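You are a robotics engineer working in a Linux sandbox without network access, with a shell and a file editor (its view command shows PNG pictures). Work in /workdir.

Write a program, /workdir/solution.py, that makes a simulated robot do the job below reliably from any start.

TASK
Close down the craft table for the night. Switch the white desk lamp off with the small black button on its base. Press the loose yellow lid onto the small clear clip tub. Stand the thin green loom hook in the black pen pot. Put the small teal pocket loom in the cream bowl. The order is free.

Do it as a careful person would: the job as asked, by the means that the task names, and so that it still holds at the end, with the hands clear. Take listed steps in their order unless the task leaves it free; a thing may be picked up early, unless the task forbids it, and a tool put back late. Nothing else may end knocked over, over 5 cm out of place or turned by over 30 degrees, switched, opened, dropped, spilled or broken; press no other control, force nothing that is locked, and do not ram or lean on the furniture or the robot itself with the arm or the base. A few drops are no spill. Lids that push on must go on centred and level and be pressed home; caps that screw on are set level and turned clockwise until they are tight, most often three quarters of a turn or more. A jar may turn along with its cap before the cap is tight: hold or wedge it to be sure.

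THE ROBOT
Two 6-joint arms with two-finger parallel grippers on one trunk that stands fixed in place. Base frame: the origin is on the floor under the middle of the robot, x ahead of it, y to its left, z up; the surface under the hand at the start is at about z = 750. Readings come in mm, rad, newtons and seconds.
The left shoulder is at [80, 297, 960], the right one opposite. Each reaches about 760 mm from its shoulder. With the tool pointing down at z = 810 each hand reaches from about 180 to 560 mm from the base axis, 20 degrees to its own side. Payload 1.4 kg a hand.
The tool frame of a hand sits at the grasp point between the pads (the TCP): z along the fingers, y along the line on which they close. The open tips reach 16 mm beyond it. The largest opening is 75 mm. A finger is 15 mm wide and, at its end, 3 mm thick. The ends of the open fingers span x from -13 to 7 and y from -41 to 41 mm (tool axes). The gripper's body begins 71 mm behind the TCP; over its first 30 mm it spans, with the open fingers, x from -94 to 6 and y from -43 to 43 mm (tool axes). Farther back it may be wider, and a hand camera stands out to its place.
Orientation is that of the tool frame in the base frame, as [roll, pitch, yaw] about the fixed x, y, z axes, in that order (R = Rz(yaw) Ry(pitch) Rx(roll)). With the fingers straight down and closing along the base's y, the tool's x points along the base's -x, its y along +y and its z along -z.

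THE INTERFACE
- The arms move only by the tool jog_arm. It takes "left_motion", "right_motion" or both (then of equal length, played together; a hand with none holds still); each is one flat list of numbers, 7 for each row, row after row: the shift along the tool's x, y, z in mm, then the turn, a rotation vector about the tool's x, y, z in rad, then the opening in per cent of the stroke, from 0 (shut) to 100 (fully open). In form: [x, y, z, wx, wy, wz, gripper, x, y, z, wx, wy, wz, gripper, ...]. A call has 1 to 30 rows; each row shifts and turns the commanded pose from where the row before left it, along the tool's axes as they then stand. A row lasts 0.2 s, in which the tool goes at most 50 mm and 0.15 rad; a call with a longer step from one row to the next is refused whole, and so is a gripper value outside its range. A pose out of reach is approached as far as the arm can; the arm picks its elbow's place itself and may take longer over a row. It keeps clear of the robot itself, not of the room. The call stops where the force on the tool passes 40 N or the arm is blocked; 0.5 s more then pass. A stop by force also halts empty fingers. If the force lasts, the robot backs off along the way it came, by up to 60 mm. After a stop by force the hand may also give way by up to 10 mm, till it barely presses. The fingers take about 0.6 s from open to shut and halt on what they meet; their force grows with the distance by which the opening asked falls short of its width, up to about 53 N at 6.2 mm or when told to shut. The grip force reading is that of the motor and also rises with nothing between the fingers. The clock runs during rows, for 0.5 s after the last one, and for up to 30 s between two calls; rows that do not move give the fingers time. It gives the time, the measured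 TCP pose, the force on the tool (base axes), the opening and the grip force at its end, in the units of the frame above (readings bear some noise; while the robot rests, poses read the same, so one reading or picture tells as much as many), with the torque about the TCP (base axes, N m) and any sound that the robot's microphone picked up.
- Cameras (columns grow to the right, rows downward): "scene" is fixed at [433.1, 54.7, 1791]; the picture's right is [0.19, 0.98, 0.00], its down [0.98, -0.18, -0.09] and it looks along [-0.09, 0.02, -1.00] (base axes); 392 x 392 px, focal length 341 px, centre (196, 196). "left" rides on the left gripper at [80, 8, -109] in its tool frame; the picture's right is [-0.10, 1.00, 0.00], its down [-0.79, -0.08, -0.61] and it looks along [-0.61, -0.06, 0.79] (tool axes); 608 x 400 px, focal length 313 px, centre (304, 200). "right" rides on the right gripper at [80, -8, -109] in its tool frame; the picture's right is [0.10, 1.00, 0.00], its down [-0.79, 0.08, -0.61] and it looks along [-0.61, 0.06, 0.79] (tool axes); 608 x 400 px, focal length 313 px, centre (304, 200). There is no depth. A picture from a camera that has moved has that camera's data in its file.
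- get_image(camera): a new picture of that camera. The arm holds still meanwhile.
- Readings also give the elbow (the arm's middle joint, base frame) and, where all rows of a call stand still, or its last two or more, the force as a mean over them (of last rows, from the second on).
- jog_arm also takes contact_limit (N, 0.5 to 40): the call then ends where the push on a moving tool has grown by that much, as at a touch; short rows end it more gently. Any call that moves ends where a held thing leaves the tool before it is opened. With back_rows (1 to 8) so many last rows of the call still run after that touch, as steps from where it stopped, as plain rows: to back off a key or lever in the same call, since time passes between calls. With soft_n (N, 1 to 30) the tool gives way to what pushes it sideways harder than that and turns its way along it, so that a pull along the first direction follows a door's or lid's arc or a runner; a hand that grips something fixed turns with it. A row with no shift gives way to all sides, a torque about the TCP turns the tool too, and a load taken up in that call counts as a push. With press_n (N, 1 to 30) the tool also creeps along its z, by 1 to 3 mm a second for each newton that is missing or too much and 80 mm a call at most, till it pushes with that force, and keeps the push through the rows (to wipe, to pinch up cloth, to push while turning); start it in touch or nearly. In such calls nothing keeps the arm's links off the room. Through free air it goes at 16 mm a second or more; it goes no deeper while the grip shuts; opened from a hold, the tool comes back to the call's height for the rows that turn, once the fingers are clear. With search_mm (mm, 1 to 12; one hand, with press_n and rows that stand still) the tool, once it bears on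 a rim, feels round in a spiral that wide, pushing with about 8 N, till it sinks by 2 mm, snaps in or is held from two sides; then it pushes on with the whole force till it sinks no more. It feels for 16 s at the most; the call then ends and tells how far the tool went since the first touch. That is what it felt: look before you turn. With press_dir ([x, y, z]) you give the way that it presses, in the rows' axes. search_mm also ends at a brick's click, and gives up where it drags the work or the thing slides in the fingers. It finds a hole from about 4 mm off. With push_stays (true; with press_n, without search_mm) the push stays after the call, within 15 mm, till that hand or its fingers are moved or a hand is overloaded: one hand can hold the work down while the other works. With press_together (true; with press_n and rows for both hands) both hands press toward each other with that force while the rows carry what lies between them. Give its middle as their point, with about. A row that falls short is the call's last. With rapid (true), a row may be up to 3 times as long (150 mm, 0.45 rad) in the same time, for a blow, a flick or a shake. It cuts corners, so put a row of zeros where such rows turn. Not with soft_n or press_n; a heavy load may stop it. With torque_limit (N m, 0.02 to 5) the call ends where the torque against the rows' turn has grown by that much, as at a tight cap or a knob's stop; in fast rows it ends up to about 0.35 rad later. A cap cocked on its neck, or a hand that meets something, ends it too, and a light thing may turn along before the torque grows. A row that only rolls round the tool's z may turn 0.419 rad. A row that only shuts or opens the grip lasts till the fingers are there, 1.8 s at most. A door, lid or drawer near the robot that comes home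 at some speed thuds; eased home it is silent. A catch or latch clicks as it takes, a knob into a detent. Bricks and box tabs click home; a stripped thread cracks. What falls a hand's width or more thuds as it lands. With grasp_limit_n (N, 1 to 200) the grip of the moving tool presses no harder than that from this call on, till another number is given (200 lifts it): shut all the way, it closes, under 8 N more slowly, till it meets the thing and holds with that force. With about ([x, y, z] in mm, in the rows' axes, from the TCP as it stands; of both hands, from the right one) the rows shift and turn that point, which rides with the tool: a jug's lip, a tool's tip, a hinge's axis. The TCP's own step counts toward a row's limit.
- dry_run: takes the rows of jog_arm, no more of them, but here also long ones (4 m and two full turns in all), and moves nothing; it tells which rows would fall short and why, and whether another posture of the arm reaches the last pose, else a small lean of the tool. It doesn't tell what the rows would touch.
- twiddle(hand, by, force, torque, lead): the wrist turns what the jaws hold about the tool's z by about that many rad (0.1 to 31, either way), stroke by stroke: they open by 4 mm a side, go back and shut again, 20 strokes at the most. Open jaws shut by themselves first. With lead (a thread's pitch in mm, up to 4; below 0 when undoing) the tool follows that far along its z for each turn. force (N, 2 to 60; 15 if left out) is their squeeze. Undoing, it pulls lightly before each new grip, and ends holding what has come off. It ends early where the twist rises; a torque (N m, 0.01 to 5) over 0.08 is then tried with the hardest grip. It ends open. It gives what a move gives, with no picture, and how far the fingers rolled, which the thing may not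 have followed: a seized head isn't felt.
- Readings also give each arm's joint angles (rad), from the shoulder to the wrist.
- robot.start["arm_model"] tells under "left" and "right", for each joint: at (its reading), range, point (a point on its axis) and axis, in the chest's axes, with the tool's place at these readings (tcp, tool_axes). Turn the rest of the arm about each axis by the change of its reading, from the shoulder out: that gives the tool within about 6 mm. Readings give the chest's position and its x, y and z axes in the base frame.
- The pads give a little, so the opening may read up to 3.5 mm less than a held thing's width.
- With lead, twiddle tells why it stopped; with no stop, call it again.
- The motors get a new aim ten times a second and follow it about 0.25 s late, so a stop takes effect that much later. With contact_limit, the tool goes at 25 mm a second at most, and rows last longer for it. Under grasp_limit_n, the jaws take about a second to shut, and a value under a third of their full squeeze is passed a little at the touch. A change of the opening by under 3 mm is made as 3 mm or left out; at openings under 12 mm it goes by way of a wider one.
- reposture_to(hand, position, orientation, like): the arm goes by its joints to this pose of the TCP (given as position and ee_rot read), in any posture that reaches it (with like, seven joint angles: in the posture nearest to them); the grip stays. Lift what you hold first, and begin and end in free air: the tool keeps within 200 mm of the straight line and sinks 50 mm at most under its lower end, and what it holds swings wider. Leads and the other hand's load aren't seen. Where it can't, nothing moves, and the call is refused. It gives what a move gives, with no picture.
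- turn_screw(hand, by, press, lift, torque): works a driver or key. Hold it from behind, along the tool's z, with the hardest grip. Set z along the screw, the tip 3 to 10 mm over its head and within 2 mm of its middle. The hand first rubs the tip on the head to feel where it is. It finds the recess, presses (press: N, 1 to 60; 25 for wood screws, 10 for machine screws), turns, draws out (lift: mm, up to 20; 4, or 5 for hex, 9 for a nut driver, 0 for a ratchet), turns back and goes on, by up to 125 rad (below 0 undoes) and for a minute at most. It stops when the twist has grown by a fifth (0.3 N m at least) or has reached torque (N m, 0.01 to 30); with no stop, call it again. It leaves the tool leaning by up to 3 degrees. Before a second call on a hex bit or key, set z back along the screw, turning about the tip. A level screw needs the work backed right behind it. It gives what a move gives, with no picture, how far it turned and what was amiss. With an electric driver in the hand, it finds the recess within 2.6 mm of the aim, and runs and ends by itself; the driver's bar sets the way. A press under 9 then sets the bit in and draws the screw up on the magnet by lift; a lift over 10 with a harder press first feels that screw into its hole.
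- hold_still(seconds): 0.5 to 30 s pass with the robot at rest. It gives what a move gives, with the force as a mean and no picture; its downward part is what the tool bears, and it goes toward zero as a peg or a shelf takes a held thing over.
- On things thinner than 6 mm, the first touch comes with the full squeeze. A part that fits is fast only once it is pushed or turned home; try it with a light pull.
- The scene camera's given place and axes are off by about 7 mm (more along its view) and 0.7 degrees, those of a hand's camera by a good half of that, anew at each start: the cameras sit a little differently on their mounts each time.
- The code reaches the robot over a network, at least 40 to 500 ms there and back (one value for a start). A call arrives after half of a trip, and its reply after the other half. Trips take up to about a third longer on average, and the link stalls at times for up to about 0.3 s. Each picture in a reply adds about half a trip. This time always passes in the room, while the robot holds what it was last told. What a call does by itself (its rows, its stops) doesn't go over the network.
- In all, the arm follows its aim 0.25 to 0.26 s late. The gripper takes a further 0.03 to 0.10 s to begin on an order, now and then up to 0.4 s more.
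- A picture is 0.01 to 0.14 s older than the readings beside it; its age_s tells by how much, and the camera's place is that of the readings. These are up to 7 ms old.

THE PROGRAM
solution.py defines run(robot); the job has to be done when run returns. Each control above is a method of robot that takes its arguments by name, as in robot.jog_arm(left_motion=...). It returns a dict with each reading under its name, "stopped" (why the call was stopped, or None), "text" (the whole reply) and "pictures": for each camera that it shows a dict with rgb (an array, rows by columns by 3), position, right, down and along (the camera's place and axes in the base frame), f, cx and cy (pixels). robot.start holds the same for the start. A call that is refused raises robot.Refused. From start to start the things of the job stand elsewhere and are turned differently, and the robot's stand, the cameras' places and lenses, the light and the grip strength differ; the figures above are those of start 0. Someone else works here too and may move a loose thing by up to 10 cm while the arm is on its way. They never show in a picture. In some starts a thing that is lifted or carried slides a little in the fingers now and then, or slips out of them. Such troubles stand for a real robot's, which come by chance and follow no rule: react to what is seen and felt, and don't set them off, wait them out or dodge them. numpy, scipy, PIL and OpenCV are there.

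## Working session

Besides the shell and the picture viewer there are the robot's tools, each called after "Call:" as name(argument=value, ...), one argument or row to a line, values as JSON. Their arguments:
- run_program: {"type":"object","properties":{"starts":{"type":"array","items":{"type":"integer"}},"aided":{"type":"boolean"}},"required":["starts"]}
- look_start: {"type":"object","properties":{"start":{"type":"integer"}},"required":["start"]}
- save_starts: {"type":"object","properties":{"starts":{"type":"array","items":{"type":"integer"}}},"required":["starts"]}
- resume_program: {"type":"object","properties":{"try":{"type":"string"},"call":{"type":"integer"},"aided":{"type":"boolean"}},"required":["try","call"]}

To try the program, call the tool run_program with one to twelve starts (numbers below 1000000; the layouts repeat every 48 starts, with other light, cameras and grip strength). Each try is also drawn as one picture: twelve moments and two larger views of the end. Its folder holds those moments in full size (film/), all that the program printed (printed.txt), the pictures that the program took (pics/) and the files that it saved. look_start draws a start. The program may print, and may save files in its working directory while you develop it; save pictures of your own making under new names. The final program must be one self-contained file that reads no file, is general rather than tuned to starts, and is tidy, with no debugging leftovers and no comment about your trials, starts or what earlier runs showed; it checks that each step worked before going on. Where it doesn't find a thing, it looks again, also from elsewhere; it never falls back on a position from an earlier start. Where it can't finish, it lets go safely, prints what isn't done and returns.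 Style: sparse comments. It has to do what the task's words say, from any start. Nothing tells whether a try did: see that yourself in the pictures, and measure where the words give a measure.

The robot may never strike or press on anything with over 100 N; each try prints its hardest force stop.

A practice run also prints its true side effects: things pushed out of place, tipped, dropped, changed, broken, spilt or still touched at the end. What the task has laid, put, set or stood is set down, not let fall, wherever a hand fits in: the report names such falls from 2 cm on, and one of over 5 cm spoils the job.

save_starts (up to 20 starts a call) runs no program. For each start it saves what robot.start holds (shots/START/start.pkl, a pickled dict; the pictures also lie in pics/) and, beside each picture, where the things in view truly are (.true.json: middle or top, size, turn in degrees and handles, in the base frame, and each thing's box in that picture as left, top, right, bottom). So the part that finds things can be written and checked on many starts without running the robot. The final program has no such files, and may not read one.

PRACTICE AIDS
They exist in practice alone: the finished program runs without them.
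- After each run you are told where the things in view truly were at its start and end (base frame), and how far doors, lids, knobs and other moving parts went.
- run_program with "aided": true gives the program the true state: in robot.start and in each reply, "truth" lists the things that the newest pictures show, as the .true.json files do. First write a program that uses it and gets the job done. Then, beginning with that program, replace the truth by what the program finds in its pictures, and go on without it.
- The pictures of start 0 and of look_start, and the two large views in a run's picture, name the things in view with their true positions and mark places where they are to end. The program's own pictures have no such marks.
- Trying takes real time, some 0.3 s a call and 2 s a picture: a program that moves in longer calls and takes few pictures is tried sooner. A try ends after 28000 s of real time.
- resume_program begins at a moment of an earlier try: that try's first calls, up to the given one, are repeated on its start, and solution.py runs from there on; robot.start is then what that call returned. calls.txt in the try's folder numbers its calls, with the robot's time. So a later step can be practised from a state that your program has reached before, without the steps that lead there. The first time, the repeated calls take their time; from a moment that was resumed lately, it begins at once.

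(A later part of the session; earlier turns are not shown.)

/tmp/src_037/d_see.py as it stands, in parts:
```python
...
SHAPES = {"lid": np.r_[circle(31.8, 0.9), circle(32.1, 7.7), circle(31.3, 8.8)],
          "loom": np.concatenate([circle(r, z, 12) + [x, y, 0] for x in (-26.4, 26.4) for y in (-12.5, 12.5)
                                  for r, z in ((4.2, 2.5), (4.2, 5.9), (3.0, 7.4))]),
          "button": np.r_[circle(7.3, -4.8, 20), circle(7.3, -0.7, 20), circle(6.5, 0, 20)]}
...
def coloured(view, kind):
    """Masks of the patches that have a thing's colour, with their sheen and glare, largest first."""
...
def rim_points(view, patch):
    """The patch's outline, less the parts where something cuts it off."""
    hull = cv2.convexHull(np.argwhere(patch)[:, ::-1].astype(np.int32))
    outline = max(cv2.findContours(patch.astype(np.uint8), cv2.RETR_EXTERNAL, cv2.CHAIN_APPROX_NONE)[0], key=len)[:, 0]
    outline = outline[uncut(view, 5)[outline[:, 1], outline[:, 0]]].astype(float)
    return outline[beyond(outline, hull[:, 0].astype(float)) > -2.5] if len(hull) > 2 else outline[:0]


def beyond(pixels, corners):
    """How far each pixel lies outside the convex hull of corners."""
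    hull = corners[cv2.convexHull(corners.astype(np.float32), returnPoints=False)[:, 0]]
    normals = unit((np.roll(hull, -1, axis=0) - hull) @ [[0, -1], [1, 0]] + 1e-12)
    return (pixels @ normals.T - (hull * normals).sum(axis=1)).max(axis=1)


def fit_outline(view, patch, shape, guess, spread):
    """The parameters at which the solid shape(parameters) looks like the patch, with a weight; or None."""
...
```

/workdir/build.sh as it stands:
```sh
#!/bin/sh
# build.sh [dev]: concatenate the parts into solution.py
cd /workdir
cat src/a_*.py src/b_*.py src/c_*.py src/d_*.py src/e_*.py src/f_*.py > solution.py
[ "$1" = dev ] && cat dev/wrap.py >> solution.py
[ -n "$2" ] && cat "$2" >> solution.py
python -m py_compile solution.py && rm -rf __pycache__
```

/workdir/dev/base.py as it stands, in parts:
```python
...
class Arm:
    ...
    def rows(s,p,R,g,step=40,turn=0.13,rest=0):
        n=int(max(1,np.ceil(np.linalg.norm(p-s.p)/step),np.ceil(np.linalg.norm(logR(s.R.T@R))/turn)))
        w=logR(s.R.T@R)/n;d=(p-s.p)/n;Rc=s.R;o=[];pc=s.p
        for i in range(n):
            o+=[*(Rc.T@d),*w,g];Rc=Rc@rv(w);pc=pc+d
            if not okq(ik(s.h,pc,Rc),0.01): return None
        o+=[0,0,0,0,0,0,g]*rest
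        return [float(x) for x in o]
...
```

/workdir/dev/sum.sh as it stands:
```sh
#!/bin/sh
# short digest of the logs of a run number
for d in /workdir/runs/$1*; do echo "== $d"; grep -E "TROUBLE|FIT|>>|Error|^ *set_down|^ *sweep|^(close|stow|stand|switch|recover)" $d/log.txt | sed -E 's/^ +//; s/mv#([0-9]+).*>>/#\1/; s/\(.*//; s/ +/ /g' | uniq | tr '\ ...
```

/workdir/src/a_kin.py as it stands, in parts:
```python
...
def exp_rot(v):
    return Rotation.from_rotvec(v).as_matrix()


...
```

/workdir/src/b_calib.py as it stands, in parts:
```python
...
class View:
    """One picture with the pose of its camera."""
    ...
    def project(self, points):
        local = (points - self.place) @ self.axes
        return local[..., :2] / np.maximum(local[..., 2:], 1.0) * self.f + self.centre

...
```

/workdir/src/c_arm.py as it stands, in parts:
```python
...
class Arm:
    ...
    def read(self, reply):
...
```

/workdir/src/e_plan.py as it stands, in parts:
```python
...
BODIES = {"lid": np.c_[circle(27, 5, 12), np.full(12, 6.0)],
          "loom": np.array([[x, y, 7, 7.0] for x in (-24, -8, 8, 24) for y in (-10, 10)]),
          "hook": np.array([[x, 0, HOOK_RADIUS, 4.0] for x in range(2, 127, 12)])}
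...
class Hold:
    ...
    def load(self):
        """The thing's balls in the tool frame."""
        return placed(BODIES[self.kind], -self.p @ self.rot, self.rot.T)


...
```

View /workdir/dev/m.png

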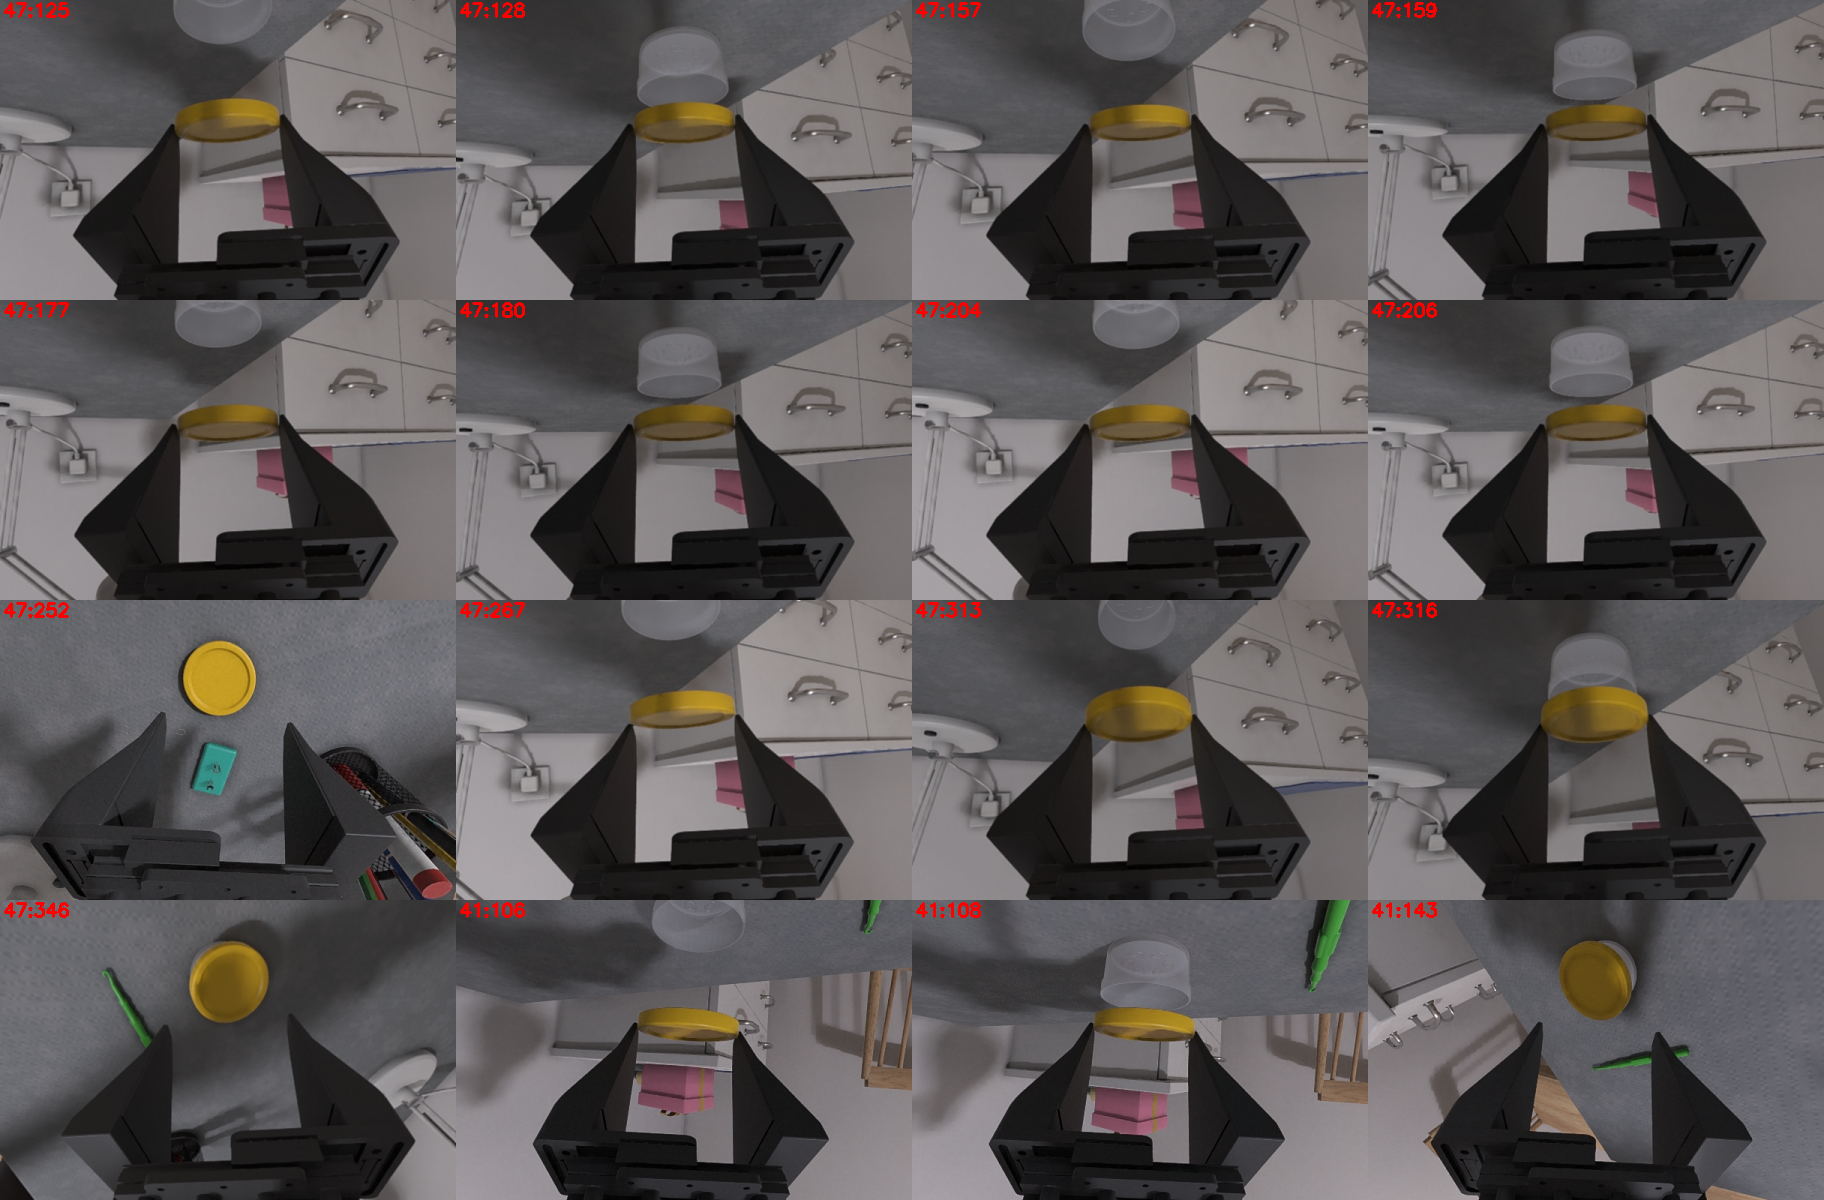

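```bash
cd /workdir; cp solution.py dev/clean_060.py; ./build.sh dev
```

```text
(no output)
```

Call:
run_program(
  starts=[47,95],
)

```text
start 47: the program ran to its end; ended at 423 s after 238 calls; force stops 0; side effects: none; picture: runs/061_start47/film.png
truly, at the start (base frame, mm): clip tub middle [663.0, 188.0, 765.0], turned -132.0 degrees; spare loom hook middle [566.0, 195.0, 753.0], turned 67.0 degrees; pen pot top [442.0, 28.0, 754.0], turned 61.0 degrees; pocket loom middle [500.0, -104.0, 761.0], turned 12.0 degrees; sorting bowl top [262.0, -168.0, 757.0], turned -29.0 degrees; pencil middle [425.0, 55.0, 839.0], turned -58.0 degrees; pen middle [414.0, 28.0, 825.0], turned -3.0 degrees; pen middle [456.0, 52.0, 825.0], turned -117.0 degrees; marker pen middle [432.0, 14.0, 821.0], turned 168.0 degrees; pencil middle [459.0, 1.0, 839.0], turned 123.0 degrees; pen middle [471.0, 29.0, 825.0], turned -179.0 degrees; loom hook middle [245.0, -445.0, 753.0], turned 3.0 degrees; blue band on the pegs middle [357.0, -485.0, 767.0]; unfinished fishtail bracelet middle [328.0, -498.0, 754.0]; pen pot middle [442.0, 28.0, 799.0], turned 61.0 degrees; pink band woven into the fishtail middle [357.0, -486.0, 761.0]
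truly, at the end (base frame, mm): desk lamp switch middle [745.0, -202.0, 772.0], slid to -0.0 (shut 0.0, open 2.0); spare loom hook middle [458.0, 42.0, 815.0], turned -142.0 degrees; pen pot top [442.0, 28.0, 754.0], turned 61.0 degrees; pocket loom middle [263.0, -167.0, 776.0], turned 75.0 degrees; sorting bowl top [262.0, -168.0, 757.0], turned -30.0 degrees; loom hook middle [245.0, -445.0, 753.0], turned 3.0 degrees; blue band on the pegs middle [357.0, -485.0, 767.0]; pink band woven into the fishtail middle [357.0, -486.0, 761.0]; unfinished fishtail bracelet middle [328.0, -498.0, 754.0]; sorting bowl middle [262.0, -168.0, 769.0], turned -30.0 degrees; peg loom middle [444.0, -419.0, 761.0], turned 36.0 degrees; loose pink loom band middle [163.0, -554.0, 751.0]; loose pink loom band middle [151.0, -570.0, 751.0]; blue and white loom bracelet middle [454.0, -527.0, 757.0]; flame loom bracelet middle [491.0, -468.0, 756.0]; pastel loom bracelet middle [432.0, -573.0, 760.0]
truly, parts that move: desk lamp switch slides from 0 (shut) to 2 (open) mm: -0 at the start, -0 to 1.3 on the way, -0 at the end; band drawer slides from 0 (shut) to 280 (open) mm: 0 at the start, 0 to 0 on the way, 0 at the end
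All done.

start 95: the program ran to its end; ended at 428 s after 238 calls; force stops 0; side effects: none; picture: runs/061_start95/film.png
truly, at the start (base frame, mm): clip tub middle [663.0, 188.0, 765.0], turned -132.0 degrees; spare loom hook middle [566.0, 194.0, 753.0], turned 67.0 degrees; pen pot top [442.0, 28.0, 754.0], turned 61.0 degrees; pocket loom middle [500.0, -104.0, 761.0], turned 12.0 degrees; sorting bowl top [262.0, -168.0, 757.0], turned -29.0 degrees; pencil middle [425.0, 55.0, 839.0], turned -58.0 degrees; pen middle [414.0, 28.0, 825.0], turned -3.0 degrees; pen middle [456.0, 52.0, 825.0], turned -117.0 degrees; loom hook middle [245.0, -445.0, 753.0], turned 3.0 degrees; marker pen middle [432.0, 14.0, 821.0], turned 168.0 degrees; blue band on the pegs middle [357.0, -485.0, 767.0]; unfinished fishtail bracelet middle [327.0, -498.0, 754.0]; pink band woven into the fishtail middle [356.0, -486.0, 761.0]; pen middle [471.0, 29.0, 825.0], turned -179.0 degrees; pen pot middle [442.0, 28.0, 799.0], turned 61.0 degrees; peg loom middle [444.0, -419.0, 761.0], turned 36.0 degrees
truly, at the end (base frame, mm): spare loom hook middle [459.0, 42.0, 815.0], turned -143.0 degrees; pen pot top [442.0, 28.0, 754.0], turned 61.0 degrees; pocket loom middle [262.0, -168.0, 776.0], turned 45.0 degrees; sorting bowl top [262.0, -168.0, 757.0], turned -30.0 degrees; loom hook middle [245.0, -445.0, 753.0], turned 3.0 degrees; blue band on the pegs middle [357.0, -485.0, 767.0]; pink band woven into the fishtail middle [356.0, -486.0, 761.0]; unfinished fishtail bracelet middle [327.0, -498.0, 754.0]; sorting bowl middle [262.0, -168.0, 769.0], turned -30.0 degrees; peg loom middle [444.0, -419.0, 761.0], turned 36.0 degrees; loose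 pink loom band middle [163.0, -554.0, 751.0]; loose pink loom band middle [149.0, -555.0, 752.0]; loose pink loom band middle [151.0, -570.0, 751.0]; blue and white loom bracelet middle [454.0, -527.0, 757.0]; flame loom bracelet middle [491.0, -468.0, 756.0]; pastel loom bracelet middle [431.0, -573.0, 760.0]
truly, parts that move: desk lamp switch slides from 0 (shut) to 2 (open) mm: -0 at the start, -0 to 1.2 on the way, -0 at the end; band drawer slides from 0 (shut) to 280 (open) mm: 0 at the start, 0 to 0 on the way, 0 at the end
All done.
```

```bash
cd /workdir; sh dev/sum.sh 061 400; cat dev/lidr.py; python dev/lidr.py 061
```

```text
== /workdir/runs/061_start47
sweep;switch_off;#62 None ['heard: click'];close_tub;set_down;#139 None ['heard: snap'];stow_loom;stand_hook;set_down;

== /workdir/runs/061_start95
sweep;switch_off;#51 None ['heard: click'];close_tub;set_down;#135 None ['heard: snap'];stow_loom;stand_hook;TROUBLE-RETAKE;set_down;

import sys,glob,re
for d in sorted(sum([glob.glob('/workdir/runs/%s*'%p) for p in sys.argv[1:]],[])):
    try: L=open(d+'/log.txt').read().split('\n')
    except: continue
    for i,l in enumerate(L):
        if l.strip().startswith('seat_lid('):
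            goal=[float(x) for x in re.findall(r'\[([^\]]*)\]',l)[1].split()]; out=[]; ind=len(l)-len(l.lstrip())
            for m in L[i+1:]:
                if len(m)-len(m.lstrip())<=ind: break
                if m.strip().startswith('press('): out.append('P')
                if 'mv#' in m:
                    p=[float(x) for x in re.findall(r'\[([^\]]*)\]',m)[0].split()]
                    s='%.0f,%.0f,%.1f%s'%(p[0]-goal[0],p[1]-goal[1],p[2]-goal[2],'*' if 'snap' in m else '!' if 'stopped' in m else '')
                    if 'P' in out: out.append(s)
                    else: out=[s]
            print(d.split('/')[-1][:3],d.split('start')[-1],'t'+re.search(r'tilt (\d+)',l).group(1),' '.join(out))
061 47 t43 2,0,0.6 P 1,2,-1.1 -0,3,-2.6 0,-0,-3.7* 3,0,-1.2
061 95 t42 3,-1,1.5 P 1,0,-0.0 0,0,-0.9 0,0,-1.1 3,0,1.6 P 1,1,-1.2 1,2,-2.0* 3,-0,0.7
```

```bash
cd /workdir; sed -n 104,136p runs/060_start47/calls.txt | tr '\n' ';' | sed 's/ s jog_arm//g'; echo; grep -A44 "seat_lid" runs/061_start95/log.txt | cut -c1-130 | head -50; cat > solution.py <<'EOF'
import numpy as np
def run(robot):
    s = robot.start
    print([l for l in s["text"].split("\n") if l.startswith(("left_pos", "left_ee", "left_force", "left_open", "left_grip", "heard", "left hand"))])
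    r = robot.get_image(camera="left")
    for t in r.get("truth", []):
        if t["name"] in ("lid", "clip tub"): print({k: v for k, v in t.items() if k != "box"})
EOF
```

```text
104 209.7 s get_image;105 212.3;106 212.3 s get_image;107 214.9;108 215.9;109 216.9;110 217.9;111 218.9;112 219.8;113 220.8;114 221.8;115 222.8;116 223.8;117 224.8;118 225.7;119 226.7;120 227.7;121 228.7;122 229.7;123 230.7;124 231.7;125 232.6;126 233.5;127 234.4;128 235.2;129 236.2;130 237.2;131 238.6;132 239.9;133 239.9 s get_image;134 243.9;135 244.0 s get_image;136 246.6;
 seat_lid(left, Hold(lid [-4.1  0.  17. ] tilt 42), [667.1  186.72 790.33], R(z=[ 0.65 -0.17 -0.74])) #104
  mv#105 l t204 [666.5 187.8 799.9] F [-4.6  0.9  2.1] o65.5 g23 lag [  1  12   4 -11   5   9]
  settle(left, [667.1  186.72 801.33], R(z=[ 0.65 -0.17 -0.74]), 0.80) #105
   mv#106 l t205 [666.8 185.6 800.7] F [-1.8  0.  -0.4] o65.5 g24 lag [  4 -20   5 -11   6   6]
   mv#107 l t206 [667.6 187.6 800.6] F [-4.6  0.7 -1.4] o65.5 g23 lag [  3 -19  -2   2   6  -3]
   mv#108 l t207 [666.8 185.4 801.2] F [-0.2 -0.1 -1.3] o65.5 g24 lag [  4  -6 -21  16  -3  -5]
   mv#109 l t208 [667.7 185.3 802.5] F [-14.3   2.8   1.8] o65.5 g23 lag [ -4  11 -10   7   1  -2]
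   mv#110 l t209 [668.5 188.4 802.4] F [ 3.2 -0.7 -2.3] o65.5 g23 lag [  0 -20   7  -2   9   7]
   mv#111 l t210 [666.3 189.  800.9] F [ 3.6 -0.4 -2.6] o65.5 g24 lag [  6 -17   1   2   5   5]
  lower(left, [667.1  186.72 786.33], R(z=[ 0.65 -0.17 -0.74])) #111
   mv#112 l t211 [668.5 186.3 800.3] F [-11.7   2.6   2.3] o65.5 g23 lag [ 5 11 -6 -1 -6 -3]
   mv#113 l t212 [668.1 186.  800.1] F [ 0.9 -0.7  1.3] o65.5 g24 lag [ 2  8 13 -5 -5 -7]
   mv#114 l t214 [666.1 187.4 795.6] F [-3.4  0.5  1.6] o65.5 g24 lag [ 2  7 12 -6  1 -4]
   mv#115 l t214 [667.1 186.  795. ] F [3.5 0.5 1.1] o65.5 g23 lag [ 1 13  4  1 -5  5]
   mv#116 l t216 [666.3 188.  791.4] F [-14.2   2.7   1.6] o65.5 g24 lag [ 0 10 -3  2 -5  7]
   mv#117 l t217 [666.9 186.6 791.1] F [-3.3  0.6  1.9] o65.5 g24 lag [  6  13  10 -12   6   8]
   mv#118 l t218 [667.7 185.9 791.3] F [-2.6  0.5  1.3] o65.5 g24 lag [  5  15  13 -14   8   9]
   mv#119 l t219 [668.2 187.  790.8] F [-10.3   0.5   3.4] o65.5 g23 lag [  4  17  13 -11   8   7]
   mv#120 l t220 [668.9 186.1 791. ] F [-1.7  0.1  3.1] o65.5 g24 lag [ 6 20 10 10  7 -1]
   mv#121 l t221 [669.4 186.3 791.2] F [-7.5  1.5  3.3] o65.5 g23 lag [ 5 21  0 18  9  1]
   mv#122 l t222 [669.3 186.2 790.8] F [-0.5 -0.1  3.2] o65.5 g24 lag [ 4 23  8 33  6 -2]
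   mv#123 l t223 [668.8 186.3 791.2] F [-2.6  0.2  1.4] o65.5 g24 lag [ 2 19 12 22 -3  1]
   mv#124 l t224 [668.  186.5 790.8] F [ 6.5 -0.9  0. ] o65.5 g23 lag [ 0 -6 18 22 -1  7]
   mv#125 l t225 [668.4 187.3 790.6] F [-3.5 -0.2  3.1] o65.5 g23 lag [ 1 27  2 41  0  3]
   mv#126 l t226 [668.3 185.8 790.7] F [-10.9   1.5   4.4] o65.5 g24 lag [ 5 27  8 38  7  9]
   mv#127 l t227 [668.5 186.4 790.5] F [0.8 0.6 4. ] o65.5 g23 lag [ 0 28 24 29 -3 -1]
   mv#128 l t228 [669.  187.  790.4] F [-6.1  0.8  4. ] o65.5 g23 lag [ 1 29 25 47  1  0]
   mv#129 l t229 [669.9 186.1 791.8] F [-9.3  1.7  1.4] o65.5 g23 lag [ 1 -2 -1  3  0 -1]
   => 4.05 26.5s
  press(left, [ 8.32  0.   15.42], [5, 9, 14], snap, 761.30) #129
   mv#130 l t230 [668.2 187.1 790.3] F [-7.1  0.5  3.8] o65.5 g24 lag [ 2 35 20 58  8 -1]
   mv#131 l t231 [667.2 187.  789.4] F [ 1.7 -0.8  6.7] o65.5 g24 lag [  1  64  39 103   9  -2]
   mv#132 l t232 [667.6 186.8 789.2] F [-8.9  0.9  7.5] o65.5 g24 lag [ 0 51 47 79  8 -2]
   mv#133 l t233 [670.5 186.8 791.9] F [ 2.1 -1.1  0.2] o65.5 g23 lag [  3  -9  15 -12   1   1]
   => False 6.0s
  press(left, [ 8.32  0.   15.42], [14, 19, 24, 29], snap, 761.30) #133
   mv#134 l t234 [668.3 188.1 789.1] F [-0.9  1.   7.3] o65.5 g24 lag [  3  58  26 104  11   2]
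   mv#135 l t235 [668.5 188.3 788.3] F [-4.7  0.1  6.6] o65.5 g23 lag [  4  56  27 105  11   2] >> None ['heard: snap']
   mv#136 l t236 [669.9 186.7 791. ] F [ 8.2 -1.1 -1.5] o65.5 g24 lag [ 2 -3 -2  5  2  3]
   => True 5.4s
  => True 48.4s
 let_go(left, Hold(lid [-4.1  0.  17. ] tilt 42)) #136
  set_grip(left, 78) #136
   mv#137 l t237 [669.8 186.5 790.7] F [-2.6  0.3  0. ] o75.0 g0 lag [ 3 -5  0  3  4  5]
  mv#138 l t238 [669.5 186.4 841.9] F [-0.8 -0.7 -1.1] o75.0 g0 lag [  0 -28   6  -2  -2  -4]
```

Call:
resume_program(
  try="060_start47",
  call=124,
  aided=true,
)

```text
start 47: the program ran to its end; ended at 232 s after 1 calls; force stops 0; side effects: clip tub/cap is still touched; picture: runs/062_start47/film.png
truly, at the start (base frame, mm): clip tub middle [663.0, 188.0, 765.0], turned -132.0 degrees; spare loom hook middle [566.0, 195.0, 753.0], turned 67.0 degrees; pen pot top [442.0, 28.0, 754.0], turned 61.0 degrees; pocket loom middle [500.0, -104.0, 761.0], turned 12.0 degrees; sorting bowl top [262.0, -168.0, 757.0], turned -29.0 degrees; pencil middle [425.0, 55.0, 839.0], turned -58.0 degrees; pen middle [414.0, 28.0, 825.0], turned -3.0 degrees; pen middle [456.0, 52.0, 825.0], turned -117.0 degrees; marker pen middle [432.0, 14.0, 821.0], turned 168.0 degrees; pencil middle [459.0, 1.0, 839.0], turned 123.0 degrees; pen middle [471.0, 29.0, 825.0], turned -179.0 degrees; loom hook middle [245.0, -445.0, 753.0], turned 3.0 degrees; blue band on the pegs middle [357.0, -485.0, 767.0]; unfinished fishtail bracelet middle [328.0, -498.0, 754.0]; pen pot middle [442.0, 28.0, 799.0], turned 61.0 degrees; pink band woven into the fishtail middle [357.0, -486.0, 761.0]
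truly, at the end (base frame, mm): desk lamp switch middle [745.0, -202.0, 772.0], slid to -0.0 (shut 0.0, open 2.0); clip tub middle [666.0, 188.0, 765.0], turned -132.0 degrees; spare loom hook middle [566.0, 195.0, 753.0], turned 67.0 degrees; pen pot top [442.0, 28.0, 754.0], turned 61.0 degrees; pocket loom middle [500.0, -104.0, 761.0], turned 12.0 degrees; sorting bowl top [262.0, -168.0, 757.0], turned -29.0 degrees; lid middle [672.0, 187.0, 784.0], turned 176.0 degrees; C-clip middle [653.0, 191.0, 755.0], turned 58.0 degrees; C-clip middle [662.0, 201.0, 755.0], turned -36.0 degrees; C-clip middle [657.0, 178.0, 755.0], turned 178.0 degrees; C-clip middle [675.0, 198.0, 755.0], turned 109.0 degrees; C-clip middle [671.0, 175.0, 755.0], turned 42.0 degrees; C-clip middle [680.0, 185.0, 755.0], turned -66.0 degrees; pen middle [456.0, 52.0, 825.0], turned -117.0 degrees; loom hook middle [245.0, -445.0, 753.0], turned 3.0 degrees; pen pot middle [442.0, 28.0, 799.0], turned 61.0 degrees
truly, parts that move: band drawer slides from 0 (shut) to 280 (open) mm: 0 at the start, 0 to 0 on the way, 0 at the end; desk lamp switch slides from 0 (shut) to 2 (open) mm: -0 at the start, -0 to -0 on the way, -0 at the end
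['left_position: [660.2, 195.0, 788.0]', 'left_ee_rot: [-3.035, 0.695, 3.0]', 'left_force: [-3.7, -0.6, 5.6]', 'left_opening: 64.4', 'left_grip_force: 23.4']
{'name': 'clip tub', 'centre': [666.0, 188.0, 765.0], 'size': [58.0, 58.0, 29.0], 'yaw': -132.0, 'tilt': 1, 'foot_top_z': [750.0, 780.0]}
{'name': 'lid', 'centre': [672.0, 187.0, 784.0], 'size': [66.0, 66.0, 10.0], 'yaw': 176.0, 'tilt': 1, 'foot_top_z': [778.0, 789.0]}
```

Call:
resume_program(
  try="060_start47",
  call=130,
  aided=true,
)

```text
start 47: the program ran to its end; ended at 237 s after 1 calls; force stops 0; side effects: clip tub/cap is still touched; picture: runs/063_start47/film.png
truly, at the start (base frame, mm): clip tub middle [663.0, 188.0, 765.0], turned -132.0 degrees; spare loom hook middle [566.0, 195.0, 753.0], turned 67.0 degrees; pen pot top [442.0, 28.0, 754.0], turned 61.0 degrees; pocket loom middle [500.0, -104.0, 761.0], turned 12.0 degrees; sorting bowl top [262.0, -168.0, 757.0], turned -29.0 degrees; pencil middle [425.0, 55.0, 839.0], turned -58.0 degrees; pen middle [414.0, 28.0, 825.0], turned -3.0 degrees; pen middle [456.0, 52.0, 825.0], turned -117.0 degrees; marker pen middle [432.0, 14.0, 821.0], turned 168.0 degrees; pencil middle [459.0, 1.0, 839.0], turned 123.0 degrees; pen middle [471.0, 29.0, 825.0], turned -179.0 degrees; loom hook middle [245.0, -445.0, 753.0], turned 3.0 degrees; blue band on the pegs middle [357.0, -485.0, 767.0]; unfinished fishtail bracelet middle [328.0, -498.0, 754.0]; pen pot middle [442.0, 28.0, 799.0], turned 61.0 degrees; pink band woven into the fishtail middle [357.0, -486.0, 761.0]
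truly, at the end (base frame, mm): desk lamp switch middle [745.0, -202.0, 772.0], slid to -0.0 (shut 0.0, open 2.0); clip tub middle [666.0, 187.0, 765.0], turned -132.0 degrees; spare loom hook middle [566.0, 195.0, 753.0], turned 67.0 degrees; pen pot top [442.0, 28.0, 754.0], turned 61.0 degrees; pocket loom middle [500.0, -104.0, 761.0], turned 12.0 degrees; sorting bowl top [262.0, -168.0, 757.0], turned -29.0 degrees; lid middle [670.0, 187.0, 786.0], turned 176.0 degrees; C-clip middle [653.0, 190.0, 755.0], turned 58.0 degrees; C-clip middle [662.0, 200.0, 755.0], turned -36.0 degrees; C-clip middle [657.0, 177.0, 755.0], turned 178.0 degrees; C-clip middle [675.0, 197.0, 755.0], turned 110.0 degrees; C-clip middle [670.0, 175.0, 755.0], turned 43.0 degrees; C-clip middle [679.0, 185.0, 755.0], turned -65.0 degrees; pen middle [456.0, 52.0, 825.0], turned -117.0 degrees; loom hook middle [245.0, -445.0, 753.0], turned 3.0 degrees; pen pot middle [442.0, 28.0, 799.0], turned 61.0 degrees
truly, parts that move: desk lamp switch slides from 0 (shut) to 2 (open) mm: -0 at the start, -0 to -0 on the way, -0 at the end
['left_position: [659.8, 194.0, 790.6]', 'left_ee_rot: [-3.033, 0.708, 3.007]', 'left_force: [-7.5, 0.4, -0.7]', 'left_opening: 64.4', 'left_grip_force: 23.3']
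{'name': 'clip tub', 'centre': [666.0, 187.0, 765.0], 'size': [58.0, 58.0, 29.0], 'yaw': -132.0, 'tilt': 0, 'foot_top_z': [750.0, 779.0]}
{'name': 'lid', 'centre': [670.0, 187.0, 785.0], 'size': [66.0, 66.0, 10.0], 'yaw': 176.0, 'tilt': 2, 'foot_top_z': [779.0, 792.0]}
```

```bash
cd /workdir; export OPENBLAS_NUM_THREADS=1; cp dev/clean_060.py solution.py; ls runs/*/log.pkl | wc -l; cat > dev/slide.py <<'EOF'
import sys,glob,pickle,numpy as np
sys.path.insert(0,'/workdir'); 
exec(open('/workdir/dev/clean_060.py').read())
np.set_printoptions(precision=1,suppress=True,linewidth=200)
out=[]
for f in sorted(glob.glob('/workdir/runs/0[3-6]*/log.pkl')):
    try: d=pickle.load(open(f,'rb'))
    except Exception as e: continue
    for k,vd in enumerate(d['views']):
        if len(vd.get('load',[]))!=12: continue
        v=View.__new__(View); v.__dict__.update(vd); p,R=v.tool
        L=v.load[:,:3]; B=BODIES['lid'][:,:3]; c=L.mean(0)
        U,_,Vt=np.linalg.svd((L-c).T@(B-B.mean(0))); M=U@np.diag([1,1,np.linalg.det(U@Vt)])@Vt; o=c-M@B.mean(0)
        out.append(dict(run=f.split('/')[-2],k=k,rgb=v.rgb,free=v.free,place=(v.place-p)@R,axes=R.T@v.axes,f=v.f,centre=v.centre,size=v.size,M=M,o=o,opening=v.opening,R=R,p=p,truth=[t for t in vd.get('truth',[]) if t['name'] in('lid','clip tub')]))
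pickle.dump(out,open('/tmp/lidviews.pkl','wb')); print(len(out),len({o['run'] for o in out}))
EOF
python dev/slide.py
```

```text
186
154 63
```

```bash
cd /workdir; export OPENBLAS_NUM_THREADS=1; cat > dev/slide2.py <<'EOF'
import sys,pickle,numpy as np
exec(open('/workdir/dev/clean_060.py').read())
np.set_printoptions(precision=1,suppress=True,linewidth=200)
D=pickle.load(open('/tmp/lidviews.pkl','rb')); rows=[]
for d in D:
    v=View.__new__(View); v.__dict__.update(d); M,o=d['M'],d['o']
    shape=lambda x:(SHAPES['lid']@exp_rot(x[3:]).T+x[:3])@M.T+o
    closing=np.abs(M[1]); tilt=np.degrees(np.arccos(-M[2,2]))*np.sign(M[2,0])
    for patch in coloured(v,'lid'):
        apart=np.abs(beyond(rim_points(v,patch),v.project(shape(np.zeros(6)))))
        fit=fit_outline(v,patch,shape,np.zeros(6),np.r_[8-7*closing,0.01+0.15*closing])
        if fit: rows.append((tilt,d['run'][:3]+'_'+d['run'].split('start')[1],d['k'],np.percentile(apart,60),*fit[0][:3],np.degrees(fit[0][4]),d['opening']))
        else: rows.append((tilt,d['run'][:3]+'_'+d['run'].split('start')[1],d['k'],np.percentile(apart,60),*[np.nan]*4,d['opening']))
        break
import collections
by=collections.defaultdict(list)
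for r in rows: by[r[1]].append(r)
for run,rs in sorted(by.items(),key=lambda kv:kv[1][0][0]):
    print('%s t%.0f'%(run,rs[0][0]),' | '.join('a%.1f %.1f,%.1f,%.1f r%.0f'%r[3:8] for r in rs[:4]))
EOF
python dev/slide2.py
```

```text
055_114 t-16 a1.7 -1.1,0.4,0.9 r2 | a1.7 -1.2,0.3,1.2 r2
036_57 t-16 a2.7 -0.7,0.1,-3.1 r-2 | a3.1 -0.9,-0.1,-3.0 r-4 | a3.4 -0.3,0.3,-5.4 r-4 | a3.6 -0.4,0.1,-5.0 r-4
037_105 t0 a2.2 -0.5,-0.2,-1.2 r-1 | a2.4 -0.9,0.0,-0.8 r-1 | a1.9 -0.5,0.0,-0.8 r-1 | a1.8 -0.4,0.0,-1.0 r-1
036_53 t10 a1.0 -1.0,-0.3,0.5 r-0 | a0.9 -0.8,-0.4,0.5 r-0
037_99 t20 a0.4 -0.1,0.2,-0.1 r0 | a0.7 0.0,0.3,0.0 r1
056_122 t20 a2.0 -1.0,0.2,-0.2 r0 | a1.6 -0.5,0.3,-0.4 r-0
037_101 t20 a0.8 -1.0,-0.2,0.4 r0 | a0.7 -0.7,-0.2,0.3 r0
037_102 t20 a0.7 0.1,0.3,0.2 r0 | a0.9 0.4,0.2,-0.0 r0
055_112 t20 a9.1 0.6,0.1,-6.2 r0 | a0.7 -0.4,0.0,-0.1 r0
055_116 t20 a1.1 -1.0,-0.0,0.6 r-0 | a0.9 -0.6,-0.1,0.5 r-0
057_96 t20 a2.1 -0.8,0.3,-0.3 r-0 | a1.9 -0.6,0.0,-0.4 r-0
030_50 t20 a2.5 -1.8,-0.2,0.1 r0 | a2.0 -1.6,-0.0,0.1 r0
037_108 t20 a2.8 -1.1,0.4,-0.8 r0 | a3.1 -1.5,0.4,-0.5 r0
037_109 t20 a1.4 -0.5,0.4,-0.3 r0 | a1.1 -0.2,0.5,-0.4 r0
055_111 t20 a1.8 -0.7,0.1,-0.4 r-0 | a1.4 -0.6,0.4,-0.3 r-0
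055_113 t20 a0.6 0.4,0.1,0.0 r-0 | a0.4 -0.2,0.1,0.3 r0
056_119 t20 a2.6 -0.1,-0.6,-1.5 r-1 | a2.4 -0.3,-0.5,-1.1 r-0
030_60 t20 a1.4 0.4,0.2,0.4 r0 | a1.8 -0.4,0.8,1.2 r1
035_64 t20 a2.1 0.3,0.0,-1.5 r-0 | a2.0 -0.5,0.3,-0.7 r0
056_130 t20 a0.7 -0.2,0.5,0.7 r-0 | a1.0 -0.0,0.5,0.7 r-0 | a1.0 -0.0,0.4,0.5 r0 | a1.2 -0.0,0.2,0.6 r1
037_97 t20 a0.8 -0.1,-0.3,0.4 r-1 | a1.0 0.3,-0.0,0.4 r-1
055_117 t20 a0.9 -0.0,0.1,-0.5 r-0 | a0.5 0.3,0.2,-0.4 r0
055_118 t20 a2.3 -1.6,0.3,0.2 r-0 | a1.5 -0.8,0.4,-0.1 r-0
056_120 t20 a1.2 0.7,0.3,0.3 r-1 | a1.3 0.7,0.2,0.3 r-1
057_98 t20 a1.3 -0.6,0.3,-0.2 r-0 | a1.2 -0.5,0.1,-0.3 r0
030_51 t20 a0.8 -0.2,-0.1,-0.3 r-0 | a0.7 -0.2,-0.0,0.2 r0
037_107 t20 a1.3 -0.6,-0.1,-0.0 r-1 | a0.7 -0.4,-0.1,0.1 r-1
055_110 t20 a1.0 0.1,0.8,0.1 r-0 | a0.8 -0.1,0.7,0.0 r0
056_128 t20 a1.4 -1.1,0.4,0.7 r-1 | a1.8 -1.0,0.5,0.3 r-1
037_100 t20 a1.1 -0.1,-0.7,-0.1 r-0 | a0.9 -0.3,-0.6,0.1 r-0
031_123 t28 a4.8 -2.4,-0.1,-0.2 r-1 | a3.3 -2.0,0.3,0.0 r-1
031_126 t28 a2.4 0.5,1.2,0.9 r-1 | a2.4 0.5,1.2,0.7 r-0
036_49 t28 a1.0 -1.5,0.5,0.8 r-0 | a0.6 -1.3,0.4,0.6 r0
036_52 t28 a3.1 -1.4,-0.5,-0.3 r-1 | a2.9 -1.7,-0.5,-0.1 r-1
037_127 t28 a1.7 0.5,-0.5,0.5 r0 | a1.2 -0.1,-0.7,0.2 r1
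056_124 t28 a1.9 -1.0,0.4,-0.2 r-0 | a1.6 -0.7,0.4,-0.3 r0
057_121 t28 a1.4 0.7,0.3,-1.1 r-0 | a1.1 0.7,0.2,-1.1 r0
057_169 t28 a0.5 0.2,0.0,-0.3 r0 | a0.8 0.7,-0.1,-0.4 r0
058_121 t28 a1.5 0.6,-0.5,-1.0 r-1 | a1.1 0.7,-0.4,-0.9 r-1
058_169 t28 a0.5 1.3,-0.3,-0.5 r-1 | a0.6 1.4,-0.5,-0.7 r-1
030_75 t28 a3.3 -1.7,-0.1,0.1 r-1 | a2.5 -1.7,-0.1,0.2 r-1 | a3.1 -1.3,-0.0,-0.2 r-1 | a2.5 -1.6,-0.1,0.2 r-1
030_78 t28 a1.3 -1.3,0.1,0.7 r-0 | a0.8 -0.9,0.3,0.4 r-0 | a5.7 -1.8,0.2,-0.8 r-2 | a0.4 0.0,-0.2,-0.1 r0
035_174 t28 a1.4 2.7,-0.4,-2.4 r-0 | a1.2 2.9,-0.4,-2.4 r-0
035_219 t28 a3.2 -1.7,0.0,0.0 r-1 | a2.7 -1.6,0.1,0.1 r-0
035_79 t28 a1.2 -0.5,-0.9,-0.2 r0 | a1.1 -0.5,-0.9,-0.1 r0
056_121 t28 a0.9 -1.3,0.3,0.4 r0 | a0.5 -1.4,0.1,0.6 r1 | a4.7 -1.9,0.6,1.0 r6 | a0.4 0.5,-0.5,-0.3 r0
056_125 t28 a0.9 -0.3,0.9,0.1 r-0 | a0.5 -0.1,0.6,0.1 r-0
056_175 t28 a1.6 0.2,-1.3,-0.8 r0 | a1.9 0.3,-1.5,-0.9 r0
059_121 t28 a0.5 1.0,-0.3,-0.3 r-1 | a0.7 1.0,-0.3,-0.2 r-1
037_106 t36 a1.8 -0.5,-0.1,-0.4 r-0 | a1.4 -0.5,-0.5,-0.3 r0
030_67 t36 a1.2 -0.3,-0.5,-0.4 r0 | a0.9 -0.3,-0.2,-0.3 r0
031_115 t36 a1.0 6.0,-2.0,-2.7 r-1 | a1.1 nan,nan,nan rnan
035_355 t36 a1.5 3.0,-0.3,-0.7 r-1 | a1.5 1.6,-0.0,-0.1 r-0
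035_83 t36 a0.5 0.8,0.4,-0.2 r-0 | a1.5 -0.0,0.4,0.7 r-0
037_104 t36 a1.2 2.5,0.1,-1.8 r0 | a1.0 2.0,0.1,-1.5 r0
056_131 t36 a2.6 1.2,-0.0,-1.7 r-0 | a2.3 -0.1,0.2,-1.0 r0
031_67 t36 a2.6 -0.5,-0.2,-0.9 r0 | a2.4 -0.8,0.1,-0.7 r0
061_47 t42 a9.0 3.0,0.2,-5.4 r1 | a0.9 -1.1,0.2,0.7 r1
061_95 t42 a0.6 3.4,0.5,-0.9 r-1 | a0.9 1.3,0.2,-0.3 r0
031_55 t47 a3.3 2.7,0.5,-2.2 r-0 | a3.4 2.1,0.3,-2.1 r-0
031_81 t47 a2.1 nan,nan,nan rnan | a2.0 nan,nan,nan rnan
035_103 t47 a2.5 3.7,0.4,-1.8 r-0 | a2.6 3.2,0.3,-1.8 r-0
035_129 t47 a0.9 nan,nan,nan rnan | a1.0 nan,nan,nan rnan
```

```bash
cd /workdir; cat > solution.py <<'EOF'
import numpy as np
def run(robot):
    r = robot.hold_still(seconds=0.5)
    print([l for l in r["text"].split("\n") if l.startswith(("left_pos", "left_ee", "left_open", "left_grip", "heard", "left hand"))])
    r = robot.get_image(camera="left")
    for t in r.get("truth", []):
        if t["name"] in ("lid", "clip tub"): print({k: v for k, v in t.items() if k in ("name", "centre", "tilt")})
EOF
python - <<'EOF'
import cv2,numpy as np
ims=[cv2.resize(cv2.imread('/workdir/runs/060_start47/pics/%d_left.png'%n)[110:210,210:410],None,fx=4,fy=4,interpolation=cv2.INTER_CUBIC) for n in (125,128,157,267)]
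cv2.imwrite('/workdir/dev/m.png',np.vstack([np.hstack(ims[:2]),np.hstack(ims[2:])]))
EOF
```

```text
(no output)
```

Call:
resume_program(
  try="060_start47",
  call=104,
  aided=true,
)

```text
start 47: the program ran to its end; ended at 211 s after 2 calls; force stops 0; side effects: clip tub/cap is still touched; picture: runs/064_start47/film.png
truly, at the start (base frame, mm): clip tub middle [663.0, 188.0, 765.0], turned -132.0 degrees; spare loom hook middle [566.0, 195.0, 753.0], turned 67.0 degrees; pen pot top [442.0, 28.0, 754.0], turned 61.0 degrees; pocket loom middle [500.0, -104.0, 761.0], turned 12.0 degrees; sorting bowl top [262.0, -168.0, 757.0], turned -29.0 degrees; pencil middle [425.0, 55.0, 839.0], turned -58.0 degrees; pen middle [414.0, 28.0, 825.0], turned -3.0 degrees; pen middle [456.0, 52.0, 825.0], turned -117.0 degrees; marker pen middle [432.0, 14.0, 821.0], turned 168.0 degrees; pencil middle [459.0, 1.0, 839.0], turned 123.0 degrees; pen middle [471.0, 29.0, 825.0], turned -179.0 degrees; loom hook middle [245.0, -445.0, 753.0], turned 3.0 degrees; blue band on the pegs middle [357.0, -485.0, 767.0]; unfinished fishtail bracelet middle [328.0, -498.0, 754.0]; pen pot middle [442.0, 28.0, 799.0], turned 61.0 degrees; pink band woven into the fishtail middle [357.0, -486.0, 761.0]
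truly, at the end (base frame, mm): clip tub middle [663.0, 188.0, 765.0], turned -132.0 degrees; spare loom hook middle [566.0, 195.0, 753.0], turned 67.0 degrees; pen pot top [442.0, 28.0, 754.0], turned 61.0 degrees; pocket loom middle [500.0, -104.0, 761.0], turned 12.0 degrees; sorting bowl top [262.0, -168.0, 757.0], turned -29.0 degrees; lid middle [679.0, 181.0, 843.0], turned -177.0 degrees; C-clip middle [677.0, 185.0, 755.0], turned -66.0 degrees; loom hook middle [245.0, -445.0, 753.0], turned 3.0 degrees; pen middle [456.0, 52.0, 825.0], turned -117.0 degrees; blue band on the pegs middle [357.0, -485.0, 767.0]; pencil middle [425.0, 55.0, 839.0], turned -58.0 degrees; pink band woven into the fishtail middle [357.0, -486.0, 761.0]; unfinished fishtail bracelet middle [328.0, -498.0, 754.0]; pen pot middle [442.0, 28.0, 799.0], turned 61.0 degrees; sorting bowl middle [262.0, -168.0, 769.0], turned -29.0 degrees; marker pen middle [432.0, 14.0, 821.0], turned 168.0 degrees
truly, parts that move: band drawer slides from 0 (shut) to 280 (open) mm: 0 at the start, 0 to 0 on the way, 0 at the end
['left_position: [674.4, 187.1, 848.6]', 'left_ee_rot: [-3.03, 0.698, 3.007]', 'left_opening: 65.3', 'left_grip_force: 22.4']
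{'name': 'clip tub', 'centre': [663.0, 188.0, 765.0], 'tilt': 0}
{'name': 'lid', 'centre': [679.0, 181.0, 843.0], 'tilt': 1}
```

Call:
resume_program(
  try="060_start47",
  call=106,
  aided=true,
)

```text
start 47: the program ran to its end; ended at 214 s after 2 calls; force stops 0; side effects: clip tub/cap is still touched; picture: runs/065_start47/film.png
truly, at the start (base frame, mm): clip tub middle [663.0, 188.0, 765.0], turned -132.0 degrees; spare loom hook middle [566.0, 195.0, 753.0], turned 67.0 degrees; pen pot top [442.0, 28.0, 754.0], turned 61.0 degrees; pocket loom middle [500.0, -104.0, 761.0], turned 12.0 degrees; sorting bowl top [262.0, -168.0, 757.0], turned -29.0 degrees; pencil middle [425.0, 55.0, 839.0], turned -58.0 degrees; pen middle [414.0, 28.0, 825.0], turned -3.0 degrees; pen middle [456.0, 52.0, 825.0], turned -117.0 degrees; marker pen middle [432.0, 14.0, 821.0], turned 168.0 degrees; pencil middle [459.0, 1.0, 839.0], turned 123.0 degrees; pen middle [471.0, 29.0, 825.0], turned -179.0 degrees; loom hook middle [245.0, -445.0, 753.0], turned 3.0 degrees; blue band on the pegs middle [357.0, -485.0, 767.0]; unfinished fishtail bracelet middle [328.0, -498.0, 754.0]; pen pot middle [442.0, 28.0, 799.0], turned 61.0 degrees; pink band woven into the fishtail middle [357.0, -486.0, 761.0]
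truly, at the end (base frame, mm): desk lamp switch middle [745.0, -202.0, 772.0], slid to -0.0 (shut 0.0, open 2.0); clip tub middle [663.0, 188.0, 765.0], turned -132.0 degrees; spare loom hook middle [566.0, 195.0, 753.0], turned 67.0 degrees; pen pot top [442.0, 28.0, 754.0], turned 61.0 degrees; pocket loom middle [500.0, -104.0, 761.0], turned 12.0 degrees; sorting bowl top [262.0, -168.0, 757.0], turned -29.0 degrees; lid middle [663.0, 188.0, 799.0], turned -177.0 degrees; C-clip middle [650.0, 191.0, 755.0], turned 58.0 degrees; C-clip middle [659.0, 201.0, 755.0], turned -36.0 degrees; C-clip middle [654.0, 178.0, 755.0], turned 178.0 degrees; C-clip middle [672.0, 198.0, 755.0], turned 109.0 degrees; C-clip middle [667.0, 175.0, 755.0], turned 42.0 degrees; C-clip middle [677.0, 185.0, 755.0], turned -66.0 degrees; pen middle [456.0, 52.0, 825.0], turned -117.0 degrees; loom hook middle [245.0, -445.0, 753.0], turned 3.0 degrees; pencil middle [425.0, 55.0, 839.0], turned -58.0 degrees
truly, parts that move: desk lamp switch slides from 0 (shut) to 2 (open) mm: -0 at the start, -0 to -0 on the way, -0 at the end
['left_position: [657.4, 194.1, 805.0]', 'left_ee_rot: [-3.039, 0.688, 3.004]', 'left_opening: 65.3', 'left_grip_force: 22.4']
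{'name': 'clip tub', 'centre': [663.0, 188.0, 765.0], 'tilt': 0}
{'name': 'lid', 'centre': [663.0, 188.0, 799.0], 'tilt': 0}
```

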